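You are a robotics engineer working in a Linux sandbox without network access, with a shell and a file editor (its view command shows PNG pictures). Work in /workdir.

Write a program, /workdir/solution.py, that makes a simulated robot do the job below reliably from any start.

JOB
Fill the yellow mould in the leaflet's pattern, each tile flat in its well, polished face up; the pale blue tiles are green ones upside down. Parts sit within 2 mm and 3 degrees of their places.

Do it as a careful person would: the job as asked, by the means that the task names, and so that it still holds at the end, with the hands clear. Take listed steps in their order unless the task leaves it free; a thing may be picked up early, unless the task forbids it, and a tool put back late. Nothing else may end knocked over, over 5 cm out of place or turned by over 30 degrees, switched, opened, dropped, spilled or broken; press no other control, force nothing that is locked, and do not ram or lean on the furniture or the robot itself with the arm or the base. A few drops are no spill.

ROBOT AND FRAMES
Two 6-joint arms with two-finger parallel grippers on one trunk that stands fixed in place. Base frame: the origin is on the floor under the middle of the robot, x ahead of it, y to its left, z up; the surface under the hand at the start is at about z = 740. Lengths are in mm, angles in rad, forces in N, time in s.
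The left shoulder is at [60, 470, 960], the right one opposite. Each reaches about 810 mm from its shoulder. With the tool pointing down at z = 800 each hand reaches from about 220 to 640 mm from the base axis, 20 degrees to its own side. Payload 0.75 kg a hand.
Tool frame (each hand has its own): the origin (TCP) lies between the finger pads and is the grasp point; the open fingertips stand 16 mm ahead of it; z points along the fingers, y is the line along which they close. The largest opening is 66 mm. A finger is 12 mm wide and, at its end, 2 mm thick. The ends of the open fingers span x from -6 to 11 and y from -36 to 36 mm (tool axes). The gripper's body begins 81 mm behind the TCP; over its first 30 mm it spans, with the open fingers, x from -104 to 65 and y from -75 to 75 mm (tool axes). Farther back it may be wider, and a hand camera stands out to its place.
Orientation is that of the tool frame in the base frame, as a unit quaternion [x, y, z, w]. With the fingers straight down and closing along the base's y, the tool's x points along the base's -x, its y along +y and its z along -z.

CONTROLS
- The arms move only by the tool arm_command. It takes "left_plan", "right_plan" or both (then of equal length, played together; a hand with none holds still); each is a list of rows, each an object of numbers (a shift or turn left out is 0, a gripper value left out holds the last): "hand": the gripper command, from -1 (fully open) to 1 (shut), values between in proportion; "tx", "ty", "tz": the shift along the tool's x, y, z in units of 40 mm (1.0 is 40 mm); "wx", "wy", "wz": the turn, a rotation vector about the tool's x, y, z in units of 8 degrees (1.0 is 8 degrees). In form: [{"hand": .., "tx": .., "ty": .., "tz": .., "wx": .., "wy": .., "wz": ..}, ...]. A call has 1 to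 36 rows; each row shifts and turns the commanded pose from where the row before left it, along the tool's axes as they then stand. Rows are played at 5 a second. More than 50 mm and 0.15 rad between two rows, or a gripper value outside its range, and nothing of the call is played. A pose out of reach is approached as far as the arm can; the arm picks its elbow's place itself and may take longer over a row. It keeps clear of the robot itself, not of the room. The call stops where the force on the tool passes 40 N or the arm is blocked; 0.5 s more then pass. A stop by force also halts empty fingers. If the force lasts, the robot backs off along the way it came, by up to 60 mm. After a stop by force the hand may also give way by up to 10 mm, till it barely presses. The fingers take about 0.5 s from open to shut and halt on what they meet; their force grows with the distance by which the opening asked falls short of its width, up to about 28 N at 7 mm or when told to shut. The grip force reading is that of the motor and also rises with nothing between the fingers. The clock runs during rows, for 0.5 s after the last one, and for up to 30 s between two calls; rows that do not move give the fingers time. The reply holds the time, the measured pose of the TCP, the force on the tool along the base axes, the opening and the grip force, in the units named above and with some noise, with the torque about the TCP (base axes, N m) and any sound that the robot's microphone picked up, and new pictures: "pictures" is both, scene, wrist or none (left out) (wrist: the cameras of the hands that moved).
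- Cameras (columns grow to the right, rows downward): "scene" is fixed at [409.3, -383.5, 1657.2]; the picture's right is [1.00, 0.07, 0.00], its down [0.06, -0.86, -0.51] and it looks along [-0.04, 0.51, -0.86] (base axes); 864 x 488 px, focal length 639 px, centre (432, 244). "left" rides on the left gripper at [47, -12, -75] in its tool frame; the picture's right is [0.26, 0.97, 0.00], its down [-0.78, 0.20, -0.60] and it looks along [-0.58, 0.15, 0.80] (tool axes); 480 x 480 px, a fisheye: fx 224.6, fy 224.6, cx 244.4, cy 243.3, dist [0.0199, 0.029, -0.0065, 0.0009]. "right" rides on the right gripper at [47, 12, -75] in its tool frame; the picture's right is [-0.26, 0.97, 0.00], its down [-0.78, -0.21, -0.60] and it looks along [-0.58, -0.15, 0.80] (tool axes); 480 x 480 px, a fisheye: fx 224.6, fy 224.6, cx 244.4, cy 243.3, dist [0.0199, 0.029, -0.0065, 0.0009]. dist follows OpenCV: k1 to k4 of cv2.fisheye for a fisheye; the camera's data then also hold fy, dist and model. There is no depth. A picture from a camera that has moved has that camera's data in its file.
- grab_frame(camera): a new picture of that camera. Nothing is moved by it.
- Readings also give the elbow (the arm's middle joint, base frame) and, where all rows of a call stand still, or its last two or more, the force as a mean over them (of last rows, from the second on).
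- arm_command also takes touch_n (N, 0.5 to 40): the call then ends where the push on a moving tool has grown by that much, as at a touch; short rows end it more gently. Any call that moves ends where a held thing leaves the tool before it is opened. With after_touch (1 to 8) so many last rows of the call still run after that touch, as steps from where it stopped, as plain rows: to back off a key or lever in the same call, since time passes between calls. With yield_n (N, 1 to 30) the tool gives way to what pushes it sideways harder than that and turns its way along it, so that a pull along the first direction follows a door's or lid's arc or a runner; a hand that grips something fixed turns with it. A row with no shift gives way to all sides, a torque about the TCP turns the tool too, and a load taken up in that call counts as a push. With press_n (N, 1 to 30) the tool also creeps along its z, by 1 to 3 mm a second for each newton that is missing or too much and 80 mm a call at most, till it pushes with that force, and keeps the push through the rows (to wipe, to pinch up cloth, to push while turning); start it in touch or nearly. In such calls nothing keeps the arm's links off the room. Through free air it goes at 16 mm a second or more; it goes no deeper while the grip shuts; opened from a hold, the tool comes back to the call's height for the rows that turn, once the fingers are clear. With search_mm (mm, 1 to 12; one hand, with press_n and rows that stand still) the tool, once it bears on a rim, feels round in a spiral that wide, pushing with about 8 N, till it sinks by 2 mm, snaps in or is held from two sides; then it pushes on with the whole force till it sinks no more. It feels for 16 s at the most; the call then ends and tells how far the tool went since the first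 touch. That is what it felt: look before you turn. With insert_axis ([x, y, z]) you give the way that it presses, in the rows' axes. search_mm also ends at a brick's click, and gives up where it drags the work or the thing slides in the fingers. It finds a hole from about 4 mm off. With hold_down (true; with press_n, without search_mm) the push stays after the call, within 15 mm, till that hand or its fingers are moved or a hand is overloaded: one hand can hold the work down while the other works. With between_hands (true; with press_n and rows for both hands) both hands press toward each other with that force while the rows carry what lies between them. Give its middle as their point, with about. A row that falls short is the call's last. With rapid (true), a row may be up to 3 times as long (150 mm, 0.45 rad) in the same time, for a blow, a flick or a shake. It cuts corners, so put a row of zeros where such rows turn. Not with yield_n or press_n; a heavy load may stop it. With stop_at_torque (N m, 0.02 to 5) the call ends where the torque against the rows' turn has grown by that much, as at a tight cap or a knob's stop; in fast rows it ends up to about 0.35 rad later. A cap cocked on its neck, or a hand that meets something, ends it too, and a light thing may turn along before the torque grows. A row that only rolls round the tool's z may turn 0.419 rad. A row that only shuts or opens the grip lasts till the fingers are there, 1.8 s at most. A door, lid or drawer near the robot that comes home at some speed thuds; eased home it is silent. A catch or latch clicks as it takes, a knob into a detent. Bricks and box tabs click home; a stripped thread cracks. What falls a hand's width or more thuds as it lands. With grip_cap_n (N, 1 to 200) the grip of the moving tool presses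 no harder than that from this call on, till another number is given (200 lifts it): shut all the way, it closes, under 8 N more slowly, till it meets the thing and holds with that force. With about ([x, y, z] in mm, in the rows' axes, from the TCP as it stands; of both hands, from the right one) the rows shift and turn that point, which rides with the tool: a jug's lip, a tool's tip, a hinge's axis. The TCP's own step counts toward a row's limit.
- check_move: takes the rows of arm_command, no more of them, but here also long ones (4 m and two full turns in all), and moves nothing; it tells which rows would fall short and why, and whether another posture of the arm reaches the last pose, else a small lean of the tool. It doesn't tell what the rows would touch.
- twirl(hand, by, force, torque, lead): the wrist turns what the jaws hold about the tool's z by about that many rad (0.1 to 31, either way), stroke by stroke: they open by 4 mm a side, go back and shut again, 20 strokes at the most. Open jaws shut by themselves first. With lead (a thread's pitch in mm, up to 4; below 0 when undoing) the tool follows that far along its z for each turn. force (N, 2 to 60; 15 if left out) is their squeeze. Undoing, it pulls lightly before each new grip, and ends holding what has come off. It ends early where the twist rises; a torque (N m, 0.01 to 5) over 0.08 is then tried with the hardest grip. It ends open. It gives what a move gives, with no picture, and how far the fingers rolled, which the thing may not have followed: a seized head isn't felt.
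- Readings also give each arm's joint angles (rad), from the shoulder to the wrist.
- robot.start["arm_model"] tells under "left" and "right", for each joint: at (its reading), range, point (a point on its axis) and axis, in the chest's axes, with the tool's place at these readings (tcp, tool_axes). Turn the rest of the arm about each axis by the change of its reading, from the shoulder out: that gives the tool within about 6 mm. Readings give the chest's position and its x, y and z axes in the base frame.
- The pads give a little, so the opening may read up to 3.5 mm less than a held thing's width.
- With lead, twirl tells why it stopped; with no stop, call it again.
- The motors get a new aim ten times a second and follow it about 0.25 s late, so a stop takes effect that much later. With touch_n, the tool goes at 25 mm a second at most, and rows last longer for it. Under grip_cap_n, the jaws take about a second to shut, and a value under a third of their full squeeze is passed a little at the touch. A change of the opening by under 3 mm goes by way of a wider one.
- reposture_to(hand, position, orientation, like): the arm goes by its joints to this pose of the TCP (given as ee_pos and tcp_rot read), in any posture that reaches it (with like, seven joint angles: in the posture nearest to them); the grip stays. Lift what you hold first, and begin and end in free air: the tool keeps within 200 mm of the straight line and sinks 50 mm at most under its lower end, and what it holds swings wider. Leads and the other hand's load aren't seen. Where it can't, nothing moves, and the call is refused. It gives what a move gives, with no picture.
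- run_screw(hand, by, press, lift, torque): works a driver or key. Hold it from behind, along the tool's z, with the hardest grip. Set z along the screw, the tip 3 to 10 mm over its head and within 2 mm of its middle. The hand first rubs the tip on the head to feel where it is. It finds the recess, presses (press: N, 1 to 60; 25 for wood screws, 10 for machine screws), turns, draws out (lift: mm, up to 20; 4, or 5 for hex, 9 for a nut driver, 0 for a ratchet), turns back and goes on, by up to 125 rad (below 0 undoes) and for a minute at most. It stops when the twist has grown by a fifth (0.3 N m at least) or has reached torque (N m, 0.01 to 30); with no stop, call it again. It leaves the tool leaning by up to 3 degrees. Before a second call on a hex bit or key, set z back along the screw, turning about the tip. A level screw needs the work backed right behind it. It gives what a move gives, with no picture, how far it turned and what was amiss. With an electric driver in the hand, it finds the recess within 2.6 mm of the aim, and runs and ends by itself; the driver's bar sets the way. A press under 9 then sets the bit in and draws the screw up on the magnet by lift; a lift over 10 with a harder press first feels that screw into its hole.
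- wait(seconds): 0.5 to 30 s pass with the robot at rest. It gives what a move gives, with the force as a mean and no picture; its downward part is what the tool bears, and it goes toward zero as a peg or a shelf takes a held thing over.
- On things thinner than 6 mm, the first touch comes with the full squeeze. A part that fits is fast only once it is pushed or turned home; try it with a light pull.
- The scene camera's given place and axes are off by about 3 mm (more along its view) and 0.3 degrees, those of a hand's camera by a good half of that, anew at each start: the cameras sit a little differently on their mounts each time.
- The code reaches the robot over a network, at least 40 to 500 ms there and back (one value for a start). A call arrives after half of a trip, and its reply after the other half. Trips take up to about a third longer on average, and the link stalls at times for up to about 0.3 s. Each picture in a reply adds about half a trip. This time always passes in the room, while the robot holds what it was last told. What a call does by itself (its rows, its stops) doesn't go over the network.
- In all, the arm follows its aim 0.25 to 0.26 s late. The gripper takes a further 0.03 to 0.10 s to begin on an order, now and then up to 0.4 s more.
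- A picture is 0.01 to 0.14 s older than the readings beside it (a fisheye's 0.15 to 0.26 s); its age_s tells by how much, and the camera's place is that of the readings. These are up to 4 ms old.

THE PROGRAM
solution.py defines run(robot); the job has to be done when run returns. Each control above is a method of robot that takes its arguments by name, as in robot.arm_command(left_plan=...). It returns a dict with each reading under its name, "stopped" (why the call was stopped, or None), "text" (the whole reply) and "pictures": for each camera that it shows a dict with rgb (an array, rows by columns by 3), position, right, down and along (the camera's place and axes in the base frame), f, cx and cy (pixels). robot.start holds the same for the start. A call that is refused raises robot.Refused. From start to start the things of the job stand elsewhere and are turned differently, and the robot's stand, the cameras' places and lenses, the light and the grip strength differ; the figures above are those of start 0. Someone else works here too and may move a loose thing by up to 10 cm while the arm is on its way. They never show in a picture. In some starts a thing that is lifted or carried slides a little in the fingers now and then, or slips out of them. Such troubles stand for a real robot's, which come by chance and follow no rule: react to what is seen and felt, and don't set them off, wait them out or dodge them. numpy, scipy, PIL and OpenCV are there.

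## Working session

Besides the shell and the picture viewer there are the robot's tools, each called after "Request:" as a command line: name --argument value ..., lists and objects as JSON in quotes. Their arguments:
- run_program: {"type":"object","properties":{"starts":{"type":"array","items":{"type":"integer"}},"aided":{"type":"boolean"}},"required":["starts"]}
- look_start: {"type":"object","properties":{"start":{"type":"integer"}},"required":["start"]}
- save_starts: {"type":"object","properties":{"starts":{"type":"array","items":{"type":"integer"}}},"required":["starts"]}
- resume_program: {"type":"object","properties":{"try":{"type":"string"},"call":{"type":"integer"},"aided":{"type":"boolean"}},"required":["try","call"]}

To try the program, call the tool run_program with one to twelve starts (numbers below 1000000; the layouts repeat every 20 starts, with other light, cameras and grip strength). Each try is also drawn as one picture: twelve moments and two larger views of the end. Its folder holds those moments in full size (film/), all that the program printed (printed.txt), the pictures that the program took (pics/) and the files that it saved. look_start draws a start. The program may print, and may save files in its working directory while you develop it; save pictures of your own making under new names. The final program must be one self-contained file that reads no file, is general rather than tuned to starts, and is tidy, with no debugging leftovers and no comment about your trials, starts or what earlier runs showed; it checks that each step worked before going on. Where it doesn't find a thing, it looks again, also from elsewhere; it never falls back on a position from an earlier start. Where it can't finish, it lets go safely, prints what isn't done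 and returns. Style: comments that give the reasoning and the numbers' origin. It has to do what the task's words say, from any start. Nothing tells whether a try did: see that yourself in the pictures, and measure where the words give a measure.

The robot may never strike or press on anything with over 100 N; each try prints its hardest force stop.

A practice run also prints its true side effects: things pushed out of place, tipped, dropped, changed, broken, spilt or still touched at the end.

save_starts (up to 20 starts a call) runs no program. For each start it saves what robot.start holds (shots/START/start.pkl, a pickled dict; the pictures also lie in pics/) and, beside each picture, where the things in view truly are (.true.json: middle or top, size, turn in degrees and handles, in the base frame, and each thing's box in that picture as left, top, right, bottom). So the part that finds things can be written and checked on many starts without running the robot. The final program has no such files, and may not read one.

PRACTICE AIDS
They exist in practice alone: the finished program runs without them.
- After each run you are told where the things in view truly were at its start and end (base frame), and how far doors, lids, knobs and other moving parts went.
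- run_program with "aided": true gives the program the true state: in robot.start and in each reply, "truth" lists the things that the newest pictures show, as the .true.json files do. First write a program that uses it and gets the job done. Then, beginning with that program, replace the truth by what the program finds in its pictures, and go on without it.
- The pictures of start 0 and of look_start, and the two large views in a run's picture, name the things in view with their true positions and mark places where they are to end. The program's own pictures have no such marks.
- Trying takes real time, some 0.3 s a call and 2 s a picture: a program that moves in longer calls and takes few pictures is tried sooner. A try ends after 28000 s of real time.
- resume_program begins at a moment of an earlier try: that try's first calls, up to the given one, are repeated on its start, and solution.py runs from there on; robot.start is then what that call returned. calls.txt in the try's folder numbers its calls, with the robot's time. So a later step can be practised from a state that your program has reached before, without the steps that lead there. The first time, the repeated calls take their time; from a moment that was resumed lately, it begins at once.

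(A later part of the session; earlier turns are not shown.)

```bash
cd /workdir && cat src/c_arm.py src/d_bench.py
```

```text
# ---------------------------------------------------------------- arms

# Link lengths from the arm model. Its third joint is fixed; the others are waist, shoulder,
# elbow, forearm roll, wrist pitch and wrist roll.
JOINTS = [0, 1, 3, 4, 5, 6]
UPPER_ARM = np.array([59.55, 0.0, 300.0])
FOREARM, HAND = 300.0, 199.75
DOWN = np.diag([-1.0, 1.0, -1.0, 1.0])   # fingers down, closing along y
OPEN, SHUT = -1.0, 1.0

# Friction: a joint stays this far (rad) behind its command, whichever way it runs.
FRICTION = np.array([4.8, 12.2, 7.0, 1.2, 1.0, 3.0]) * 1e-3
MAX_BIAS = np.array([14.0] * 3 + [0.04] * 3)   # twice the most that is left after that and the droop

SAG = np.array([1.5] * 3 + [0.5 * DEG] * 3)   # how much the true pose strays from place to place
MAX_STRETCH = 594.0   # leaves 12 mm of the straight arm's length for corrections
JOINT_ROOM = np.array([0.15, 0.04, 0.15, 0.15, 0.15, 0.15])   # to the ends of their ranges
# The gripper's body and the outside of its open fingers in the tool frame, and the robot's own
# platform in front of the table. The robot bends any move that would bring them together.
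BODY = np.array(list(itertools.product((-104, 65), (-75, 75), (-81, -111))), float)
FINGERS = np.array([(x, side * y, z) for x in (-15, 15) for side in (-1, 1)
                    for y, z in np.linspace((36, 16), (75, -72), 6)])
PLATFORM_FRONT, PLATFORM_TOP = 170.0, 833.0


def clear_of_platform(T):
    x, _, z = apply(T, np.vstack([BODY, FINGERS])).T
    return np.all((x > PLATFORM_FRONT + 12) | (z > PLATFORM_TOP + 12))


def grip_for(opening):
    return 1 - opening / 33.1


class Arm:
    """One arm with its camera. Poses are true ones: the reading plus what pictures have shown."""

    def __init__(self, robot, name):
        self.robot, self.name = robot, name
        model = robot.start["arm_model"][name]
        self.shoulder = np.add(model["point"][1], robot.start["chest position"])
        self.side = np.sign(self.shoulder[1])
        self.sign = np.where([1, 0, 0, 1, 0, 1], np.sign(model["axis"][0][2]), 1)
        self.limits = np.array(model["range"])[JOINTS]
        self.fixes, self.model, self.latest = [], None, None
        self.held = self.grasp = None      # the tile in the fingers, and its pose in the tool frame
        self.grip = OPEN
        self.read(robot.start)
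        self.bias = None                   # the shift and turn that the command lately had to add
        self.aim = None                    # the command: six joint angles and such a bias
        self.restart()
        pic = Picture(robot.start["pictures"][name])
        tool = pose(orthonormal(model["tool_axes"]), self.reading[:3, 3])
        self.mount, _ = fit_mount(pic, inv(tool) @ pic.T, self.opening)
        self.table = pic.table

    def read(self, reply):
        self.reply = reply
        self.q = self.sign * np.array(reply[self.name + "_joint angles"])[JOINTS]
        self.reading = pose(Rotation.from_quat(reply[self.name + "_tcp_rot"]).as_matrix(),
                            reply[self.name + "_ee_pos"])
        self.opening = reply[self.name + "_gripper_width"]

    @property
    def grips(self):
        """Whether a tile is between the pads, which give by up to 3.5 mm."""
        return 44 < self.opening < 50

    def forward(self, q):
        """The tool's pose at these joint angles, and its change with each of them."""
        links = (0 * UP, UPPER_ARM, FOREARM * UP, 0 * UP, 0 * UP, HAND * UP)
        R, p, axes, points = np.eye(3), self.shoulder, [], []
        for angle, axis, link in zip(q, np.eye(3)[[2, 1, 1, 2, 1, 2]], links):
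            axes.append(R @ axis)
            points.append(p)
            R = R @ rot(axis * angle)
            p = p + R @ link
        return pose(R, p), np.c_[np.cross(axes, p - np.array(points)), axes].T

    def stretch(self, T):
        """Distance from the shoulder to the wrist; 606 mm is the straight arm."""
        return np.linalg.norm(T[:3, 3] - HAND * T[:3, 2] - self.shoulder)

    def drawn_in(self, T, margin):
        """T moved toward the shoulder as far as it takes to keep this margin of reach."""
        while self.stretch(T) > MAX_STRETCH - margin:
            T = shift(*5 * unit(self.shoulder[:2] - T[:2, 3]), 0) @ T
        return T

    def solutions(self, T):
        """The joint angles for a pose, with the wrist bent one way and the other."""
        wrist = T[:3, 3] - HAND * T[:3, 2] - self.shoulder
        upper, crank = np.linalg.norm(UPPER_ARM), np.arctan2(UPPER_ARM[0], UPPER_ARM[2])
        cosine = (wrist @ wrist - upper ** 2 - FOREARM ** 2) / (2 * upper * FOREARM)
        bend = np.arccos(np.clip(cosine, -1, 0.995))
        waist = np.arctan2(wrist[1], wrist[0])
        lift = np.arctan2(np.hypot(*wrist[:2]), wrist[2]) - crank - np.arctan2(
            FOREARM * np.sin(bend), upper + FOREARM * np.cos(bend))
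        M = rot((0, -lift - crank - bend, 0)) @ rot(-UP * waist) @ T[:3, :3]
        return [np.array([waist, lift, crank + bend, np.arctan2(s * M[1, 2], s * M[0, 2]),
                          s * np.arccos(np.clip(M[2, 2], -1, 1)),
                          np.arctan2(s * M[2, 1], -s * M[2, 0])]) for s in (1, -1)]

    def inverse(self, T, near):
        return min((near + wrap(q - near) for q in self.solutions(T)),
                   key=lambda q: abs(q - near).sum())

    def room(self, q):
        """How far each joint is from the nearer end of its range."""
        return np.minimum(q - self.limits[:, 0], self.limits[:, 1] - q)

    # The true pose differs from the reading by offsets in the joints and in the tool's mounting,
    # and by some sag. A Gaussian process over the fixes that pictures gave predicts it.

    def offset_terms(self, q):
        T, J = self.forward(q)
        tool = np.kron(np.eye(2), T[:3, :3]) * ([3.0] * 3 + [2.5 * DEG] * 3)
        return np.c_[J * 0.8 * DEG, tool]

    @staticmethod
    def likeness(a, b):
        return np.exp(-((a - b) ** 2 * (3, 3, 3, 1, 1, 0.3)).sum(-1))

    def note_fix(self, T, noise):
        """Takes in a true pose of the tool, whose six parts are known to within noise."""
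        offset = difference(T, self.reading)
        self.fixes = [fix for fix in self.fixes
                      if self.likeness(fix[0], self.q) < 0.95 or np.any(fix[3] < noise)]
        self.fixes.append((self.q, self.offset_terms(self.q), offset, noise))
        qs, terms, offsets, noises = (np.array(part) for part in zip(*self.fixes))
        terms = np.vstack(terms)
        K = terms @ terms.T + np.kron(self.likeness(qs[:, None], qs), np.diag(SAG ** 2))
        weights = np.linalg.solve(K + np.diag(noises.ravel() ** 2), offsets.ravel())
        self.model = qs, weights.reshape(-1, 6) * SAG ** 2, terms.T @ weights
        self.latest = self.q, np.zeros(6)
        self.latest = self.q, offset - self.offset(self.q)   # near this fix, it holds exactly

    def offset(self, q):
        if not self.fixes:
            return np.zeros(6)
        qs, sags, sizes = self.model
        return (self.offset_terms(q) @ sizes + self.likeness(qs, q) @ sags
                + self.likeness(self.latest[0], q) * self.latest[1])

    @property
    def pose(self):
        return moved(self.reading, self.offset(self.q))

    def joints_for(self, T, near):
        """The joint readings at which the tool truly has this pose."""
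        for _ in range(2):
            near = self.inverse(moved(T, -self.offset(near)), near)
        return near

    def play(self, aims, grip=None, still=2):
        """Moves the command through these aims, in rows of at most 48 mm and 0.147 rad."""
        rows, last = [], self.aim
        self.grip = self.grip if grip is None else grip
        for aim in aims:
            for n in itertools.count(1):
                poses = [moved(self.forward(a[:6])[0], a[6:]) for a in np.linspace(last, aim, n + 1)]
                steps = [np.r_[S[:3, 3] / 40, rotvec(S[:3, :3]) / (8 * DEG)]
                         for S in (inv(A) @ B for A, B in zip(poses, poses[1:]))]
                if all(np.linalg.norm(s[:3]) < 1.2 and np.linalg.norm(s[3:]) < 1.05 for s in steps):
                    break
            rows += steps
            last = aim
        rows = [dict(zip(("tx", "ty", "tz", "wx", "wy", "wz"), map(float, step)), hand=self.grip)
                for step in rows + [np.zeros(6)] * still]
        for first in range(0, len(rows), 36):
            self.read(self.robot.arm_command(**{self.name + "_plan": rows[first:first + 36]}))
            if self.reply["stopped"]:
                self.restart()
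                raise Trouble(self.reply["stopped"])
        self.aim = last

    def restart(self):
        """After a move that the robot cut short or bent, its command is where the arm hangs from."""
        self.bias = np.zeros(6)
        self.aim = np.r_[self.q + self.droop(self.q), self.bias]

    @staticmethod
    def droop(q):
        """What the command has to add for the arm's weight: it grows with the level reaches."""
        elbow = UPPER_ARM[2] * np.sin(q[1]) + UPPER_ARM[0] * np.cos(q[1])
        forearm = FOREARM * np.sin(q[1] + q[2])
        return -1e-3 * np.array([0, 0.066 * elbow + 0.022 * forearm, 0.03 * forearm, 0, 0, 0])

    def follow(self, path, grip=None, learn=0.3):
        """Takes the joints along a path, commanding ahead of it by their friction and droop."""
        ways = [np.sign(q - last) * (abs(q - last) > 0.0012) for last, q in zip([self.q] + path, path)]
        self.play([np.r_[q + self.droop(q) + way * FRICTION, self.bias]
                   for q, way in zip(path, ways)], grip)
        self.bias = np.clip(self.bias + learn * self.short_of(path[-1]), -MAX_BIAS, MAX_BIAS)

    def short_of(self, q):
        return difference(self.forward(q)[0], self.forward(self.q)[0])

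    def step(self, T, grip=None):
        """A short, straight move."""
        self.follow([self.joints_for(T, self.q)], grip)

    def settle(self, T, within, axes, tries=4):
        """Steps to T until it is within so many mm along these three axes, and so many degrees."""
        if np.hypot(*difference(T, self.pose)[:3] @ axes[:, :2]) > 15:
            for stop in (self.pose, T):      # over what lies between, not through it
                self.step(shift(*20 * axes[:, 2]) @ stop)
        stalls = 0
        for _ in range(tries):
            before = self.pose
            self.step(T)
            miss, went = difference(T, self.pose), difference(self.pose, before)
            if np.all(np.r_[abs(miss[:3] @ axes), np.linalg.norm(miss[3:]) / DEG] < within):
                break
            stalls += np.linalg.norm(miss[:3]) > 5 and np.linalg.norm(went[:3]) < 1
            if stalls == 2:
                raise Trouble("something is in the hand's way")

    def posture(self, T):
        """The joint angles that give this true pose with room to spare, or None."""
        if self.stretch(T) > MAX_STRETCH + 25 or apply(T, BODY)[:, 2].min() < RAIL_TOP + 23:
            return None
        q = wrap(self.joints_for(T, self.solutions(T)[0]))
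        read = self.forward(q)[0]
        roomy = np.all(self.room(q) > JOINT_ROOM) and q[4] > 0.25   # a straight wrist swings wildly
        clear = clear_of_platform(T) and clear_of_platform(read)
        return q if roomy and clear and self.stretch(read) < MAX_STRETCH else None

    def effort(self, *poses):
        """A measure of how awkward these poses are; infinite if one is out of reach."""
        postures = [self.posture(T) for T in poses]
        if any(q is None for q in postures):
            return np.inf
        # Low over the table the shoulder's range ends the reach: 0.1 rad of it are worth 20 mm,
        # by which a thing may turn out to lie off its place on the map.
        return max(abs(q[5]) + abs(q[3]) + 5 * max(0, 0.9 - q[2])
                   + 300 * max(0, JOINT_ROOM[1] + 0.1 - self.room(q)[1]) for q in postures)

    def travel(self, T, height, grip=None):
        """Up to the height, across in a straight line while the joints turn evenly, and down."""
        start, goal = self.pose, self.posture(T)
        if goal is None:
            raise Trouble("out of reach")
        first = self.joints_for(raised(start, max(0, height - start[2, 3])), self.q)
        final = self.joints_for(raised(T, max(0, height - T[2, 3])), goal)
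        a, b = self.forward(first)[0][:3, 3], self.forward(final)[0][:3, 3]
        n = int(max(np.linalg.norm(b - a) / 42, abs(final - first).max() / 0.12)) + 1
        path = [first] if start[2, 3] < height - 2 else []
        for share in np.linspace(0, 1, n + 1)[1:]:
            q = first + share * (final - first)
            for _ in range(4):      # waist, shoulder and elbow bring the tool onto the line
                now, J = self.forward(q)
                miss = a + share * (b - a) - now[:3, 3]
                J = J[:3, :3]
                q[:3] += np.linalg.solve(J.T @ J + 900 * np.eye(3), J.T @ miss)
            path.append(q)
        path += [goal] if T[2, 3] < height - 2 else []
        self.follow(path, grip, 0.6)
        for _ in range(2):
            if np.any(abs(self.short_of(goal)) > 1.3 * MAX_BIAS):     # the robot has bent the move
                self.restart()
                self.follow([goal])

    def look(self):
        pic = Picture(self.robot.grab_frame(camera=self.name)["pictures"][self.name])
        pic.T, pic.table = self.pose @ self.mount, self.table
        pic.hide_gripper(self.mount, self.opening)
        return pic


# ---------------------------------------------------------------- what lies on the table

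WORK_MIDDLE, WORK_REACH = (450.0, 100.0), (270.0, 600.0)   # the part of the table that is searched
VIEW_HEIGHT = 950.0     # from here a hand camera shows a whole rack between the open fingers
CARRY_HEIGHT = 808.0    # a carried tile clears those on the racks by 20 mm
STRAY = 170.0           # no tile gets farther than this from the racks and the mould
WELLS = [(i, j) for i in (3, 2, 1, 0) for j in range(4)]   # the leaflet's order: far row first


def doubts(sideways, height, tilt, yaw):
    return np.array([sideways, sideways, height, tilt * DEG, tilt * DEG, yaw * DEG])


def quality(shares, least=3):
    """One number for a fit: 1 if all edges were found, 0 if too few of them are in sight."""
    seen = ~np.isnan(shares)
    if seen.sum() < least or not (seen[::2].any() and seen[1::2].any()):
        return 0.0
    found = np.sort(shares[seen])
    worst = found[int(len(found) > 4)]     # of many edges, one may be unclear
    return (found.mean() + worst) / 2 - 0.1 * (len(found) < 4)


def note_face(pic, tile):
    """A face that has passed for blue gets the colour that it shows in good light."""
    if tile.colour == "blue" and tilt_of(tile.T) < 35 * DEG:
        tile.colour = next((colour for colour in ("green", "red", "cream")
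                            if face_share(pic, tile, [colour]) > 0.5), "blue")


class Bench:
    """The two arms and the map of the table, which every picture brings up to date."""

    def __init__(self, robot):
        self.robot = robot
        self.arms = self.left, self.right = Arm(robot, "left"), Arm(robot, "right")
        self.mould, self.racks, self.loose = None, [], []
        self.charted = []     # things whose place the fixed camera gave, and that still lie there
        self.parked = set()

    def empty_wells(self):
        return [well for well in WELLS if well not in self.mould.filled]

    def other(self, arm):
        return self.right if arm is self.left else self.left

    def park(self, arm):
        if arm not in self.parked:
            arm.travel(shift(290, 440 * arm.side, 900) @ DOWN, 900)
            self.parked.add(arm)

    def go(self, arm, T, grip=None):
        """Takes one hand to a pose over the table, with the other one out of its way."""
        self.park(self.other(arm))
        self.parked.discard(arm)
        arm.travel(T, CARRY_HEIGHT, grip)

    def view(self, arm, x, y, height=VIEW_HEIGHT):
        """Looks down on this spot, or toward it from as near as the arm gets."""
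        self.go(arm, arm.drawn_in(shift(x - 15, y, height) @ DOWN, 25), None if arm.held else OPEN)
        pic = self.look(arm)
        if not arm.fixes:
            pic.balance()
            arm.table = pic.table
        return pic

    def look(self, arm):
        pic = arm.look()
        if arm.held:
            self.check_held(arm, pic)
        return pic

    def match(self, pic, thing, doubt, reach=0, enough=0.5):
        """Finds the thing in the picture, up to reach mm from where it was. Returns the quality.

        The thing stays where it was unless that is more than enough.
        """
        before, guesses = thing.T, [thing.T]
        tiles = [tile.T for tile in self.loose if tile is not thing]
        if reach:
            # Where the two hands meet, their readings disagree by up to 25 mm, also in depth.
            depths = range(-24, 37, 12) if thing.colour == "shaded" else [0]
            hits = [hit for depth in depths
                    for hit in find(pic, thing.colour, before @ shift(0, 0, depth), reach, 0.4)[:4]]
            hits.sort(key=lambda hit: distance(hit[1], before) / 400 - hit[0])
            guesses = [T for _, T in hits[:4]] + guesses
        searches = [(5, 3, 2, 1.5, 1.5), (10, 7, 4, 2.5, 1.5, 1.5)]
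        searches += [(24, 18, 12, 7, 4, 2.5, 1.5, 1.5)] * (thing.kind == "mould")
        best, least = (0, before), 3 if thing.kind == "tile" or reach > 30 else 2
        for guess in guesses:
            for reaches in searches:
                thing.T = guess
                shares = fit(pic, thing, doubt, tiles, reaches)
                if thing.colour == "shaded":   # behind one side stands the other, equally dark hand
                    shares[np.argmin(np.nan_to_num(shares[:4], nan=-1))] = np.nan
                score = quality(shares, least)
                if thing.kind == "mould":      # a blurred picture doesn't show the ribs' tops
                    shares[4:6] = np.nan
                    score = max(score, quality(shares, least) - 0.2)
                    # Its edges also fit a whole well off. A dropped tile may explain one odd well.
                    score -= max(0.3 * len(wrong_wells(pic, thing, tiles)) - 0.2, 0)
                    score -= distance(thing.T, before) > reach + 12
                if score > best[0] and (thing.kind != "tile" or not reach or
                                        face_share(pic, thing, LOOKS[thing.colour]) > 0.3):
                    best = score, thing.T
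                if best[0] > 0.93:
                    break
            if best[0] > 0.6:
                break
        thing.T = best[1] if best[0] > enough else before
        if best[0] > enough:
            note_face(pic, thing)
        return best[0]

    def sight(self, arm, thing, reach=0, pic=None):
        """Measures the thing, and the tile in the hand, with the hand's camera.

        As the thing's height and level are known, the picture also corrects those of the hand.
        """
        pic = pic or self.look(arm)
        before = thing.T
        if thing.level is None:
            doubt = doubts(6, 6, 4, 4) if reach else doubts(2, 2, 1.5, 2)
        else:
            doubt = doubts(6, 3, 0.8 if arm.fixes else 4, 4) if reach else doubts(2, 1.5, 0.4, 1.5)
        if self.match(pic, thing, doubt, reach) <= 0.5:
            if thing.colour == "cream":
                pic.table = pic.table * SHADOW
            # Someone may have moved it by 10 cm; that far off, a tile could be another one.
            # Just where it was expected, three of four edges will do.
            if (self.match(pic, thing, doubt, reach + (10 if thing.kind == "tile" else 110)) <= 0.5
                    and self.match(pic, thing, doubt, 4, enough=0.33) <= 0.33):
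                raise Trouble(f"the {thing.kind} isn't seen")
        if thing.level is not None:
            true = flat(*thing.T[:2, 3], thing.level, yaw_of(thing.T))
            noise = doubts(500, 1, 1, 90) if thing.kind == "tile" else doubts(500, 0.5, 0.3, 90)
            if thing in self.charted and distance(thing.T, before) < 30:
                true, noise = before, doubts(3, 0.5, 0.3, 0.7)
            pic.T = true @ inv(thing.T) @ pic.T
            thing.T = true
            arm.note_fix(pic.T @ inv(arm.mount), noise)
        if arm.held:
            arm.held.T = arm.pose @ arm.grasp
        return pic

    def check_held(self, arm, pic):
        """Measures how the tile sits in the fingers, where it may have slid."""
        tile = arm.held
        tile.T = arm.pose @ arm.grasp
        if not arm.grips:
            raise Trouble("the tile has left the fingers")
        # What lies behind the tile changes and can mislead a fit, so the grasp stands while it fits.
        if quality(fit(pic, tile, doubts(0.1, 0.1, 0.1, 0.1), [], (1.5,))) < 0.7:
            if all(self.match(pic, tile, doubt, reach) <= 0.5 for doubt, reach in
                   ((doubts(1.5, 1.5, 1.5, 1), 0), (doubts(5, 5, 8, 5), 0), (doubts(5, 5, 8, 5), 20))):
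                raise Trouble("the tile in the fingers isn't seen")
        arm.grasp = inv(arm.pose) @ tile.T
        note_face(pic, tile)
        pic.hide(tile)

    def chart(self, pic):
        """Looks for those of the mould and the racks that haven't been found yet."""
        for kind, wanted in (("mould", 1), ("rack", 2)):
            known = self.racks if kind == "rack" else [self.mould] * (self.mould is not None)
            middle = flat(*WORK_MIDDLE, TABLE + HALF[kind][2], 0)
            for _, T in find(pic, kind, middle, WORK_REACH, 0.45)[:3] if len(known) < wanted else ():
                thing = Thing(kind, T)
                doubt = doubts(8, 0, 0, 3) if pic.dist is None else doubts(12, 10, 4, 4)
                if (len(known) < wanted and all(distance(T, k.T) > 200 for k in known)
                        and np.nansum(fit(pic, thing, doubt, [])[:4]) > 2.2):
                    thing.T = flat(*thing.T[:2, 3], thing.level, yaw_of(thing.T))
                    known.append(thing)
                    self.mould = thing if kind == "mould" else self.mould
                    self.charted += [thing] * (pic.dist is None)

    def first_map(self):
        pic = Picture(self.robot.start["pictures"]["scene"])
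        pic.balance()
        self.chart(pic)
        for x, y in itertools.product((450, 330), (130, 420, -130)):
            if self.mould and len(self.racks) == 2:
                break
            self.chart(self.view(self.left if y > 0 else self.right, x, y, 1000))
        if not self.mould:
            raise Trouble("the mould isn't found")

    def read_pattern(self):
        """The colour for each well, once two drawings or two views of the leaflet agree."""
        places = ((430, 0), (430, 100), (430, -100), (380, 200), (380, -200), (480, 0))
        near = self.mould.T[1, 3]
        views = itertools.chain(
            (Picture(data) for data in self.robot.start["pictures"].values()),
            (self.view(self.left if near + y > 0 else self.right, x, near + y, 1000) for x, y in places))
        votes = Counter()
        for pic in views:
            votes.update(read_leaflet(pic))
            for pattern, count in votes.items():
                if count >= votes.total() - count + 2:
                    return {(3 - k // 4, 3 - k % 4): colour for k, colour in enumerate(pattern)}
        raise Trouble("the leaflet can't be read")

    def support(self, T):
        """The height of the middle of a tile that lies flat here, or None if it can't lie flat."""
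        corners = apply(T, [(x, y, 0) for x in (-22, 22) for y in (-22, 22)])
        for rack in self.racks:
            x, y, _ = apply(inv(rack.T), T[:3, 3])
            if abs(x) < 145 and abs(abs(y) - SLOTS[0][1] * -1) < 13:
                return RAIL_TOP + 4
        if all(thing.outside(corners).min() > 0 for thing in self.racks + [self.mould]):
            return TABLE + 4
        return None

    def filled_like(self, colour):
        return [well for well, tile in self.mould.filled.items() if LOOKS[tile.colour] == LOOKS[colour]]

    def is_seated(self, pic, tile, clear):
        """Whether a find is really a seated tile of its colour; if unclear, parts of several."""
        eye, grid = pic.T[:3, 3], np.argwhere(np.ones((5, 5))) * 10 - 20
        rays = apply(tile.T, np.c_[grid, np.full(25, 4)]) - eye
        behind = apply(inv(self.mould.T), eye + rays * (WELL_FLOOR + 8 - eye[2]) / rays[:, 2:])
        alike = [np.all(behind[:, :2] // PITCH + 2 == well, axis=1).mean()
                 for well in self.filled_like(tile.colour)]
        return (max(alike, default=0) if clear else sum(alike)) > 0.75

    def scan(self, pic, x, y, reach=230):
        """The tiles outside the wells that this picture shows around a spot, with scores."""
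        eye, found = pic.T[:3, 3], []

        def at(T, height):
            return pose(T[:3, :3], eye + (height - eye[2]) / (T[2, 3] - eye[2]) * (T[:3, 3] - eye))

        for colour in ("red", "blue", "cream"):
            rest = copy.copy(pic)      # seated tiles of this colour would mask one that lies on them
            rest.usable = pic.usable.copy()
            for well in self.filled_like(colour):
                rest.hide(Thing(colour, placed(self.mould, well)))
            for score, T in find(rest, colour, flat(x, y, RAIL_TOP, 0), reach, 0.55)[:12]:
                levels = [h for h in (RAIL_TOP + 4, TABLE + 4) if self.support(at(T, h)) == h]
                tile = Thing(colour, at(T, levels[0] if levels else RIB_TOP + 6))
                tile.level = levels[0] if levels else None
                near = min(thing.outside(tile.T[:3, 3]) for thing in self.racks + [self.mould])
                if near > STRAY or self.is_seated(pic, tile, True):
                    continue
                doubt = doubts(3, 0.3, 0.3, 4) if levels else doubts(4, 5, 8, 6)
                fitted = self.match(pic, tile, doubt)
                # On a rack nothing else has a tile's colour; elsewhere the edges have to agree.
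                if (score + fitted > (0.75 if tile.level == RAIL_TOP + 4 else 1.35)
                        and not self.is_seated(pic, tile, fitted > 0.9)):
                    found.append((score + fitted, tile))
        return found

    def survey(self):
        """Looks the table over from above, from more places as long as tiles are missing."""
        wanted = len(self.empty_wells()) - sum(bool(arm.held) for arm in self.arms)
        spots = [(thing, thing.T[:2, 3]) for thing in [self.mould] + self.racks]
        usual = len(spots)
        spots += [(self.mould, self.mould.T[:2, 3] + way) for way in ((40, 50), (-40, -50))]
        spots += [(None, xy) for xy in itertools.product((330, 560), (-300, -60, 180, 420, 620))]
        self.loose, found = [], []
        for k, (thing, (x, y)) in enumerate(spots):
            if k >= usual and len(self.loose) >= wanted:
                break
            arm = self.left if y > 0 or thing is self.mould else self.right
            pic = self.view(arm, x, y)
            if thing:
                self.sight(arm, thing, 60, pic)
            # What lies on the mould can be told from what lies in it only from straight above.
            found += [(score, tile) for score, tile in self.scan(pic, x, y)
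                      if thing is self.mould or self.mould.outside(tile.T[:3, 3]) > 10]
            self.loose = []
            for score, tile in sorted(found, key=lambda hit: -hit[0]):
                if all(distance(tile.T, known.T) > 30 for known in self.loose):
                    self.loose.append(tile)
        self.charted = []
```

```bash
cd /workdir && sed -n 1,290p src/e_job.py
```

```text
# ---------------------------------------------------------------- handling the tiles

GRIP_DEPTH = 4.5    # of the fingertips below a tile's top: they don't fit between seated tiles
HOVER = 30.0        # above a tile, for the picture that the grasp is aimed by
PICK_OPENING, RELEASE_OPENING = 64.0, 59.0
LEANS = np.arange(-45, 36, 5) * DEG    # a leaning hand reaches farther,
LEANING = (LEANS / DEG) ** 2 / 25      # but grips less surely and sees less; in units of effort
REGRIP = 20.0                          # what it costs in these units to put a tile down on the way

# A well has 0.75 mm of play, about what the arm scatters by. So the tile goes in tilted, with
# its lowest corner toward the wells that are still empty: that corner dips into the well well
# clear of its walls and is then pushed up to them, and the tile drops flat when it is let go.
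LOW = np.array([-1.0, 1.0])
LOW_CORNER = np.r_[24 * LOW, -4.0]
TILT = turn(*np.cross(UP, unit(np.r_[LOW, 0])) * 9 * DEG)
MAX_DEPTH = 7.5       # deeper fingertips land on the ribs before that corner is in
EASY_REACH = 600.0    # from the shoulder, for a hand that needn't lean
EASY_NEAR = 300.0     # the least x at which the hand clears the platform however it is turned
MAX_SETBACKS = 8      # for one well


def grasp_pose(T, side, lean, above=0.0):
    """The tool's pose for gripping a tile at T; a leaning fingertip has one corner lower."""
    depth = GRIP_DEPTH - 2.5 * abs(np.sin(lean)) - above
    return (T @ shift(0, 0, 4 - depth) @ turn(0, 0, side * np.pi / 2) @ DOWN
            @ turn(0, lean, 0) @ shift(*-TIP))


def entry(mould, well, sideways, height):
    """The tilted tile with its low corner so far toward the well's corner, and over the ribs."""
    corner = np.r_[LOW * (24 + np.asarray(sideways)), RIB_TOP + height - WELL_FLOOR - 4]
    return placed(mould, well) @ shift(*corner) @ TILT @ shift(*-LOW_CORNER)


def grip_depth(arm):
    """How far below the held tile's top the fingertips reach."""
    return 4 - apply(inv(arm.grasp), TIP + [(-TIP_HALF, 0, 0), (TIP_HALF, 0, 0)])[:, 2].min()


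def best_quarter(arm, T, hold, above):
    """(effort, turn): the easiest of the four turns in which a tile so held can come to T."""
    turns = [turn(0, 0, k * np.pi / 2) for k in range(4)]
    return min(((arm.effort(T @ Q @ hold, raised(T @ Q @ hold, above)), Q) for Q in turns),
               key=lambda option: option[0])


class Job(Bench):
    def __init__(self, robot):
        super().__init__(robot)
        self.pattern = {}
        self.x_range = None      # of the racks and the mould: so far, the table is free to use
        # What has been tried for the present well, so that the next try goes another way.
        self.failures, self.handovers = [], Counter()

    def failed_near(self, G, angle=np.pi):
        return sum(distance(G, F) < 20 and abs(wrap(yaw_of(G) - yaw_of(F), np.pi)) < angle
                   for F in self.failures)

    def obstacles(self, P, tile):
        """The height of what the map has at these points beside a tile."""
        seated = [Thing("green", placed(self.mould, well)) for well in self.mould.filled]
        near = [other for other in seated + self.loose if 0 < distance(other.T, tile.T) < 80]
        heights = [(thing.outside(P) < 1) * thing.corners()[:, 2].max()
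                   for thing in self.racks + [self.mould] + near]
        return np.maximum(np.max(heights, axis=0), TABLE)

    def best_side(self, arm, T, lean, tile=None):
        """(effort, side) of the easiest grasp at T; of a tile, one where the fingers have room.

        Sides count quarter turns. A far tile may be taken askew, so that the hand leans straight
        toward the shoulder; the fingers turn it square as they shut.
        """
        tips = TIP + [(x, y, 0) for x in (-TIP_HALF, TIP_HALF) for y in (-35, -27, 27, 35)]
        skews = (0, -0.2, 0.2) if tile and lean < -30 * DEG else (0,)
        options = []
        for side, skew in itertools.product(range(4), skews):
            G = grasp_pose(T, side + skew, lean)
            effort = arm.effort(G, raised(G, HOVER))
            if tile and effort < np.inf:
                P = apply(G, tips)
                effort += 8 * max(0, (self.obstacles(P, tile) - P[:, 2]).max())
                effort += 10 * self.failed_near(G, 45 * DEG) + 50 * abs(skew)
            options.append((effort, side + skew))
        return min(options)

    def efforts(self, arm, T, tile=None):
        """For each of the leans, the effort with which this arm holds a tile at T."""
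        return np.array([self.best_side(arm, T, lean, tile)[0] for lean in LEANS])

    def placing(self, well):
        """For each arm, its efforts at this well. The tile's tilt suits the left arm."""
        target = entry(self.mould, well, 0, 0)
        return {arm: self.efforts(arm, target) + 8 * (arm is self.right) for arm in self.arms}

    def best_arm(self, placing):
        return min(self.arms, key=lambda arm: (LEANING + placing[arm]).min())

    def grip(self, arm, tile, side, lean):
        """From over a tile just sighted, guides the open fingers down beside it and shuts them."""
        for attempt in range(6):
            miss = inv(grasp_pose(tile.T, side, lean)) @ arm.pose
            along, across, high = turn(0, lean, 0)[:3, :3] @ (apply(miss, TIP) - TIP)
            turned = np.linalg.norm(rotvec(miss[:3, :3])) / DEG
            slack = max(1, attempt / 2)    # a finger may have come to rest on something
            if abs(high) < slack and abs(across) < 2.5 and abs(along) < 3.5 and turned < 2 * slack:
                break
            if np.hypot(along, across) > 12 or turned > 8 or high > HOVER + 12:
                if arm.posture(grasp_pose(tile.T, side, lean)) is None:
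                    raise Trouble("the tile isn't where it can be gripped so")
                arm.step(grasp_pose(tile.T, side, lean, HOVER))
                self.sight(arm, tile, 15)
            else:
                arm.settle(grasp_pose(tile.T, side, lean), (2, 2, 0.7, 1.5), tile.T[:3, :3])
                self.sight(arm, tile)
        else:
            raise Trouble("the fingers don't get to the tile")
        arm.play([arm.aim], SHUT, still=0)
        if not arm.grips:
            raise Trouble("the grip missed the tile")
        # Shutting centres the tile between the fingers and squares it with them.
        grasp = inv(arm.pose) @ tile.T
        across = max(itertools.chain(grasp[:3, :2].T, -grasp[:3, :2].T), key=lambda axis: axis[1])
        normal = grasp[:3, 2]
        arm.grasp = pose(rot(normal * (np.cross(across, (0, 1, 0)) @ normal)) @ grasp[:3, :3],
                         grasp[:3, 3] * (1, 0, 1))
        arm.held = tile

    def pick(self, arm, tile, lean):
        side = self.best_side(arm, tile.T, lean, tile)[1]
        self.failures.append(grasp_pose(tile.T, side, lean))   # unless it ends in the well
        self.go(arm, grasp_pose(tile.T, side, lean, HOVER), grip_for(PICK_OPENING))
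        self.sight(arm, tile, 30)
        if arm.posture(grasp_pose(tile.T, side, lean)) is None:
            return      # it lies off its place on the map, and that calls for another plan
        self.grip(arm, tile, side, lean)
        self.loose.remove(tile)
        tile.level = None
        arm.step(raised(arm.pose, 25))

    def let_go(self, arm, away):
        arm.held = None
        arm.play([arm.aim], grip_for(RELEASE_OPENING), still=1)
        arm.step(shift(*away) @ arm.pose)

    def carry(self, arm, T, above):
        """Brings the tile over the pose T, turned by the quarter turns that suit the arm best."""
        arm.grasp = arm.grasp @ inv(best_quarter(arm, T, inv(arm.grasp), above)[1])
        self.go(arm, raised(T @ inv(arm.grasp), above))

    def check_face(self, arm):
        """Finds out afresh which face of a green tile in the fingers is up."""
        arm.held.colour = "blue"
        self.look(arm)
        if arm.held.colour == "blue":       # tipped a little, a face no longer mirrors the lamp
            arm.step(arm.pose @ turn(0.3, 0, 0))
            self.look(arm)

    def insert(self, arm, well):
        tile, mould = arm.held, self.mould

        def move(sideways, height, within, tries=3):
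            goal = entry(mould, well, sideways, height) @ inv(arm.grasp)
            if arm.stretch(goal) > MAX_STRETCH + 25:
                raise Trouble("the well is out of reach")
            arm.settle(goal, within, mould.T[:3, :3], tries)

        def state(reach=0):
            """Where the low corner is, as entry counts it, and by what angle the tile is askew."""
            self.sight(arm, mould, reach)
            if grip_depth(arm) > MAX_DEPTH + 0.5:
                raise Trouble("the tile has slid up between the fingers")
            T = inv(placed(mould, well)) @ tile.T
            corner = apply(T, LOW_CORNER)
            return (corner[:2] * LOW - 24, corner[2] + WELL_FLOOR + 4 - RIB_TOP,
                    abs(yaw_of(T @ inv(TILT))) / DEG)

        self.carry(arm, entry(mould, well, -2, 0), 70)    # high enough to see most of the mould
        if tile.colour == "green":
            self.check_face(arm)
        if tile.colour != self.pattern[well]:
            return
        if np.linalg.norm(state(30)[0]) > 15:
            move(-2, 30, (3, 3, 3, 2))
            state(10)
        move(-2.3, 12, 0, 1)
        pushes = 0
        for _ in range(8):
            move(-2.3, 3.5, (1.5, 1.5, 1.8, 0.6))
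            sideways, height, askew = state()
            if abs(sideways + 2.3).max() > 2.0 or height > 7 or askew > 1.0:
                continue
            move(-2.0, -2.8, (9, 9, 1.0, 9))
            for _ in range(2):
                move(1.5, -3.3, (1.3, 1.3, 1.2, 9))
                sideways, height, askew = state()
                # The walls stop the corner at 0.75; one that is farther or higher rides on a rib.
                if height > -1.4 or sideways.max() > 1.8 or askew > 1.6:
                    break
                # A gap that outlasts pushes is the picture's error: the mould merely slides along.
                if sideways.min() > -1.0 - 0.7 * pushes:
                    self.let_go(arm, 25 * UP)
                    return self.seat(arm, tile, well)
                pushes += 1
            arm.step(raised(arm.pose, 3.5 - height))
        raise Trouble("the tile doesn't go into its well")

    def stands_out(self, arm, well):
        """For the mould's x and y: whether the tile in this well may rest on a rib that way.

        The camera looks from the side of the low corner, which is in, across the tile.
        """
        mould, T = self.mould, arm.pose
        side = np.sign(mould.T[:3, :2] @ LOW @ T[:3, 1])
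        ray, eye = T[:3, :3] @ (-0.05, -0.3 * side, 1), apply(T, arm.mount[:3, 3])
        spot = apply(placed(mould, well), 4 * UP)
        T = arm.drawn_in(shift(*spot - eye + ray * (eye - spot)[2] / ray[2]) @ T, -5)
        if clear_of_platform(T):
            arm.step(T)
        pic, tile = self.sight(arm, mould, 10), mould.filled[well]
        tile.T = placed(mould, well)
        if face_share(pic, tile, ["mould"]) > 0.15:
            raise Trouble("the tile isn't in its well")
        sides = sides_in_place(pic, tile.T)
        return np.fmin(sides[:2], sides[2:]) != 1

    def straddle(self, well, axis, height):
        """Lowers open fingers to this height on both sides of a well, along the mould's x or y.

        Returns the arm that did, or None if neither reaches.
        """
        def goal(side, lean, above=0.0):
            lowest = WELL_FLOOR + 8 - GRIP_DEPTH - (TIP_HALF - 2.5) * abs(np.sin(lean))
            return grasp_pose(placed(self.mould, well), side, lean, height - lowest + above)

        def cost(arm, side, lean):
            effort = arm.effort(goal(side, lean), goal(side, lean, 25))
            return effort + 8 * abs(lean) + (arm is self.right)

        options = itertools.product(self.arms, (1 - axis, 3 - axis), LEANS)
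        arm, side, lean = min(options, key=lambda option: cost(*option))
        if cost(arm, side, lean) == np.inf:
            return None
        self.go(arm, goal(side, lean, 70), OPEN)
        self.sight(arm, self.mould, 30)
        above = 10
        for _ in range(6):
            arm.settle(goal(side, lean, above), (1, 1, 0.6, 0.7), np.eye(3))
            self.sight(arm, self.mould)
            miss = difference(arm.pose, goal(side, lean))
            if np.all(abs(miss) < doubts(1.3, 0.7, 0.8, 0.8)):
                break
            above = 10 * (np.hypot(*miss[:2]) > 5)
        if np.any(abs(miss) > doubts(3, 2, 2, 2)):
            raise Trouble("the fingers don't get to the well")
        return arm

    def pinch(self, arm, opening):
        """Closes the fingers this far. The robot may report that what they met has given way."""
        with suppress(Trouble):
            arm.play([arm.aim], grip_for(opening))

    def seat(self, arm, tile, well):
        """Checks that the tile lies in its well, and nudges it in if it doesn't.

        The fingers close just above the seated tiles: they push what stands out toward the
        well's middle, and pass over it once it has dropped. With no arm given, they do so at once.
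        """
        self.mould.filled[well] = tile
        self.mould.doubtful.add(well)
        try:
            out = self.stands_out(arm, well) if arm else np.ones(2, bool)
            for _ in range(2):
                if not out.any():
                    break
                for axis in np.argsort(~out):
                    if nudging := self.straddle(well, axis, WELL_FLOOR + 8 + 1.2):
                        arm = nudging
                        self.pinch(arm, 45)
                        self.let_go(arm, 25 * UP)
                if arm is None:
                    raise Trouble("the well is out of reach")
                out = self.stands_out(arm, well)
        except Trouble:
            del self.mould.filled[well]
            raise
        if not out.any():
            self.mould.doubtful.remove(well)
        self.failures, self.handovers = [], Counter()
```

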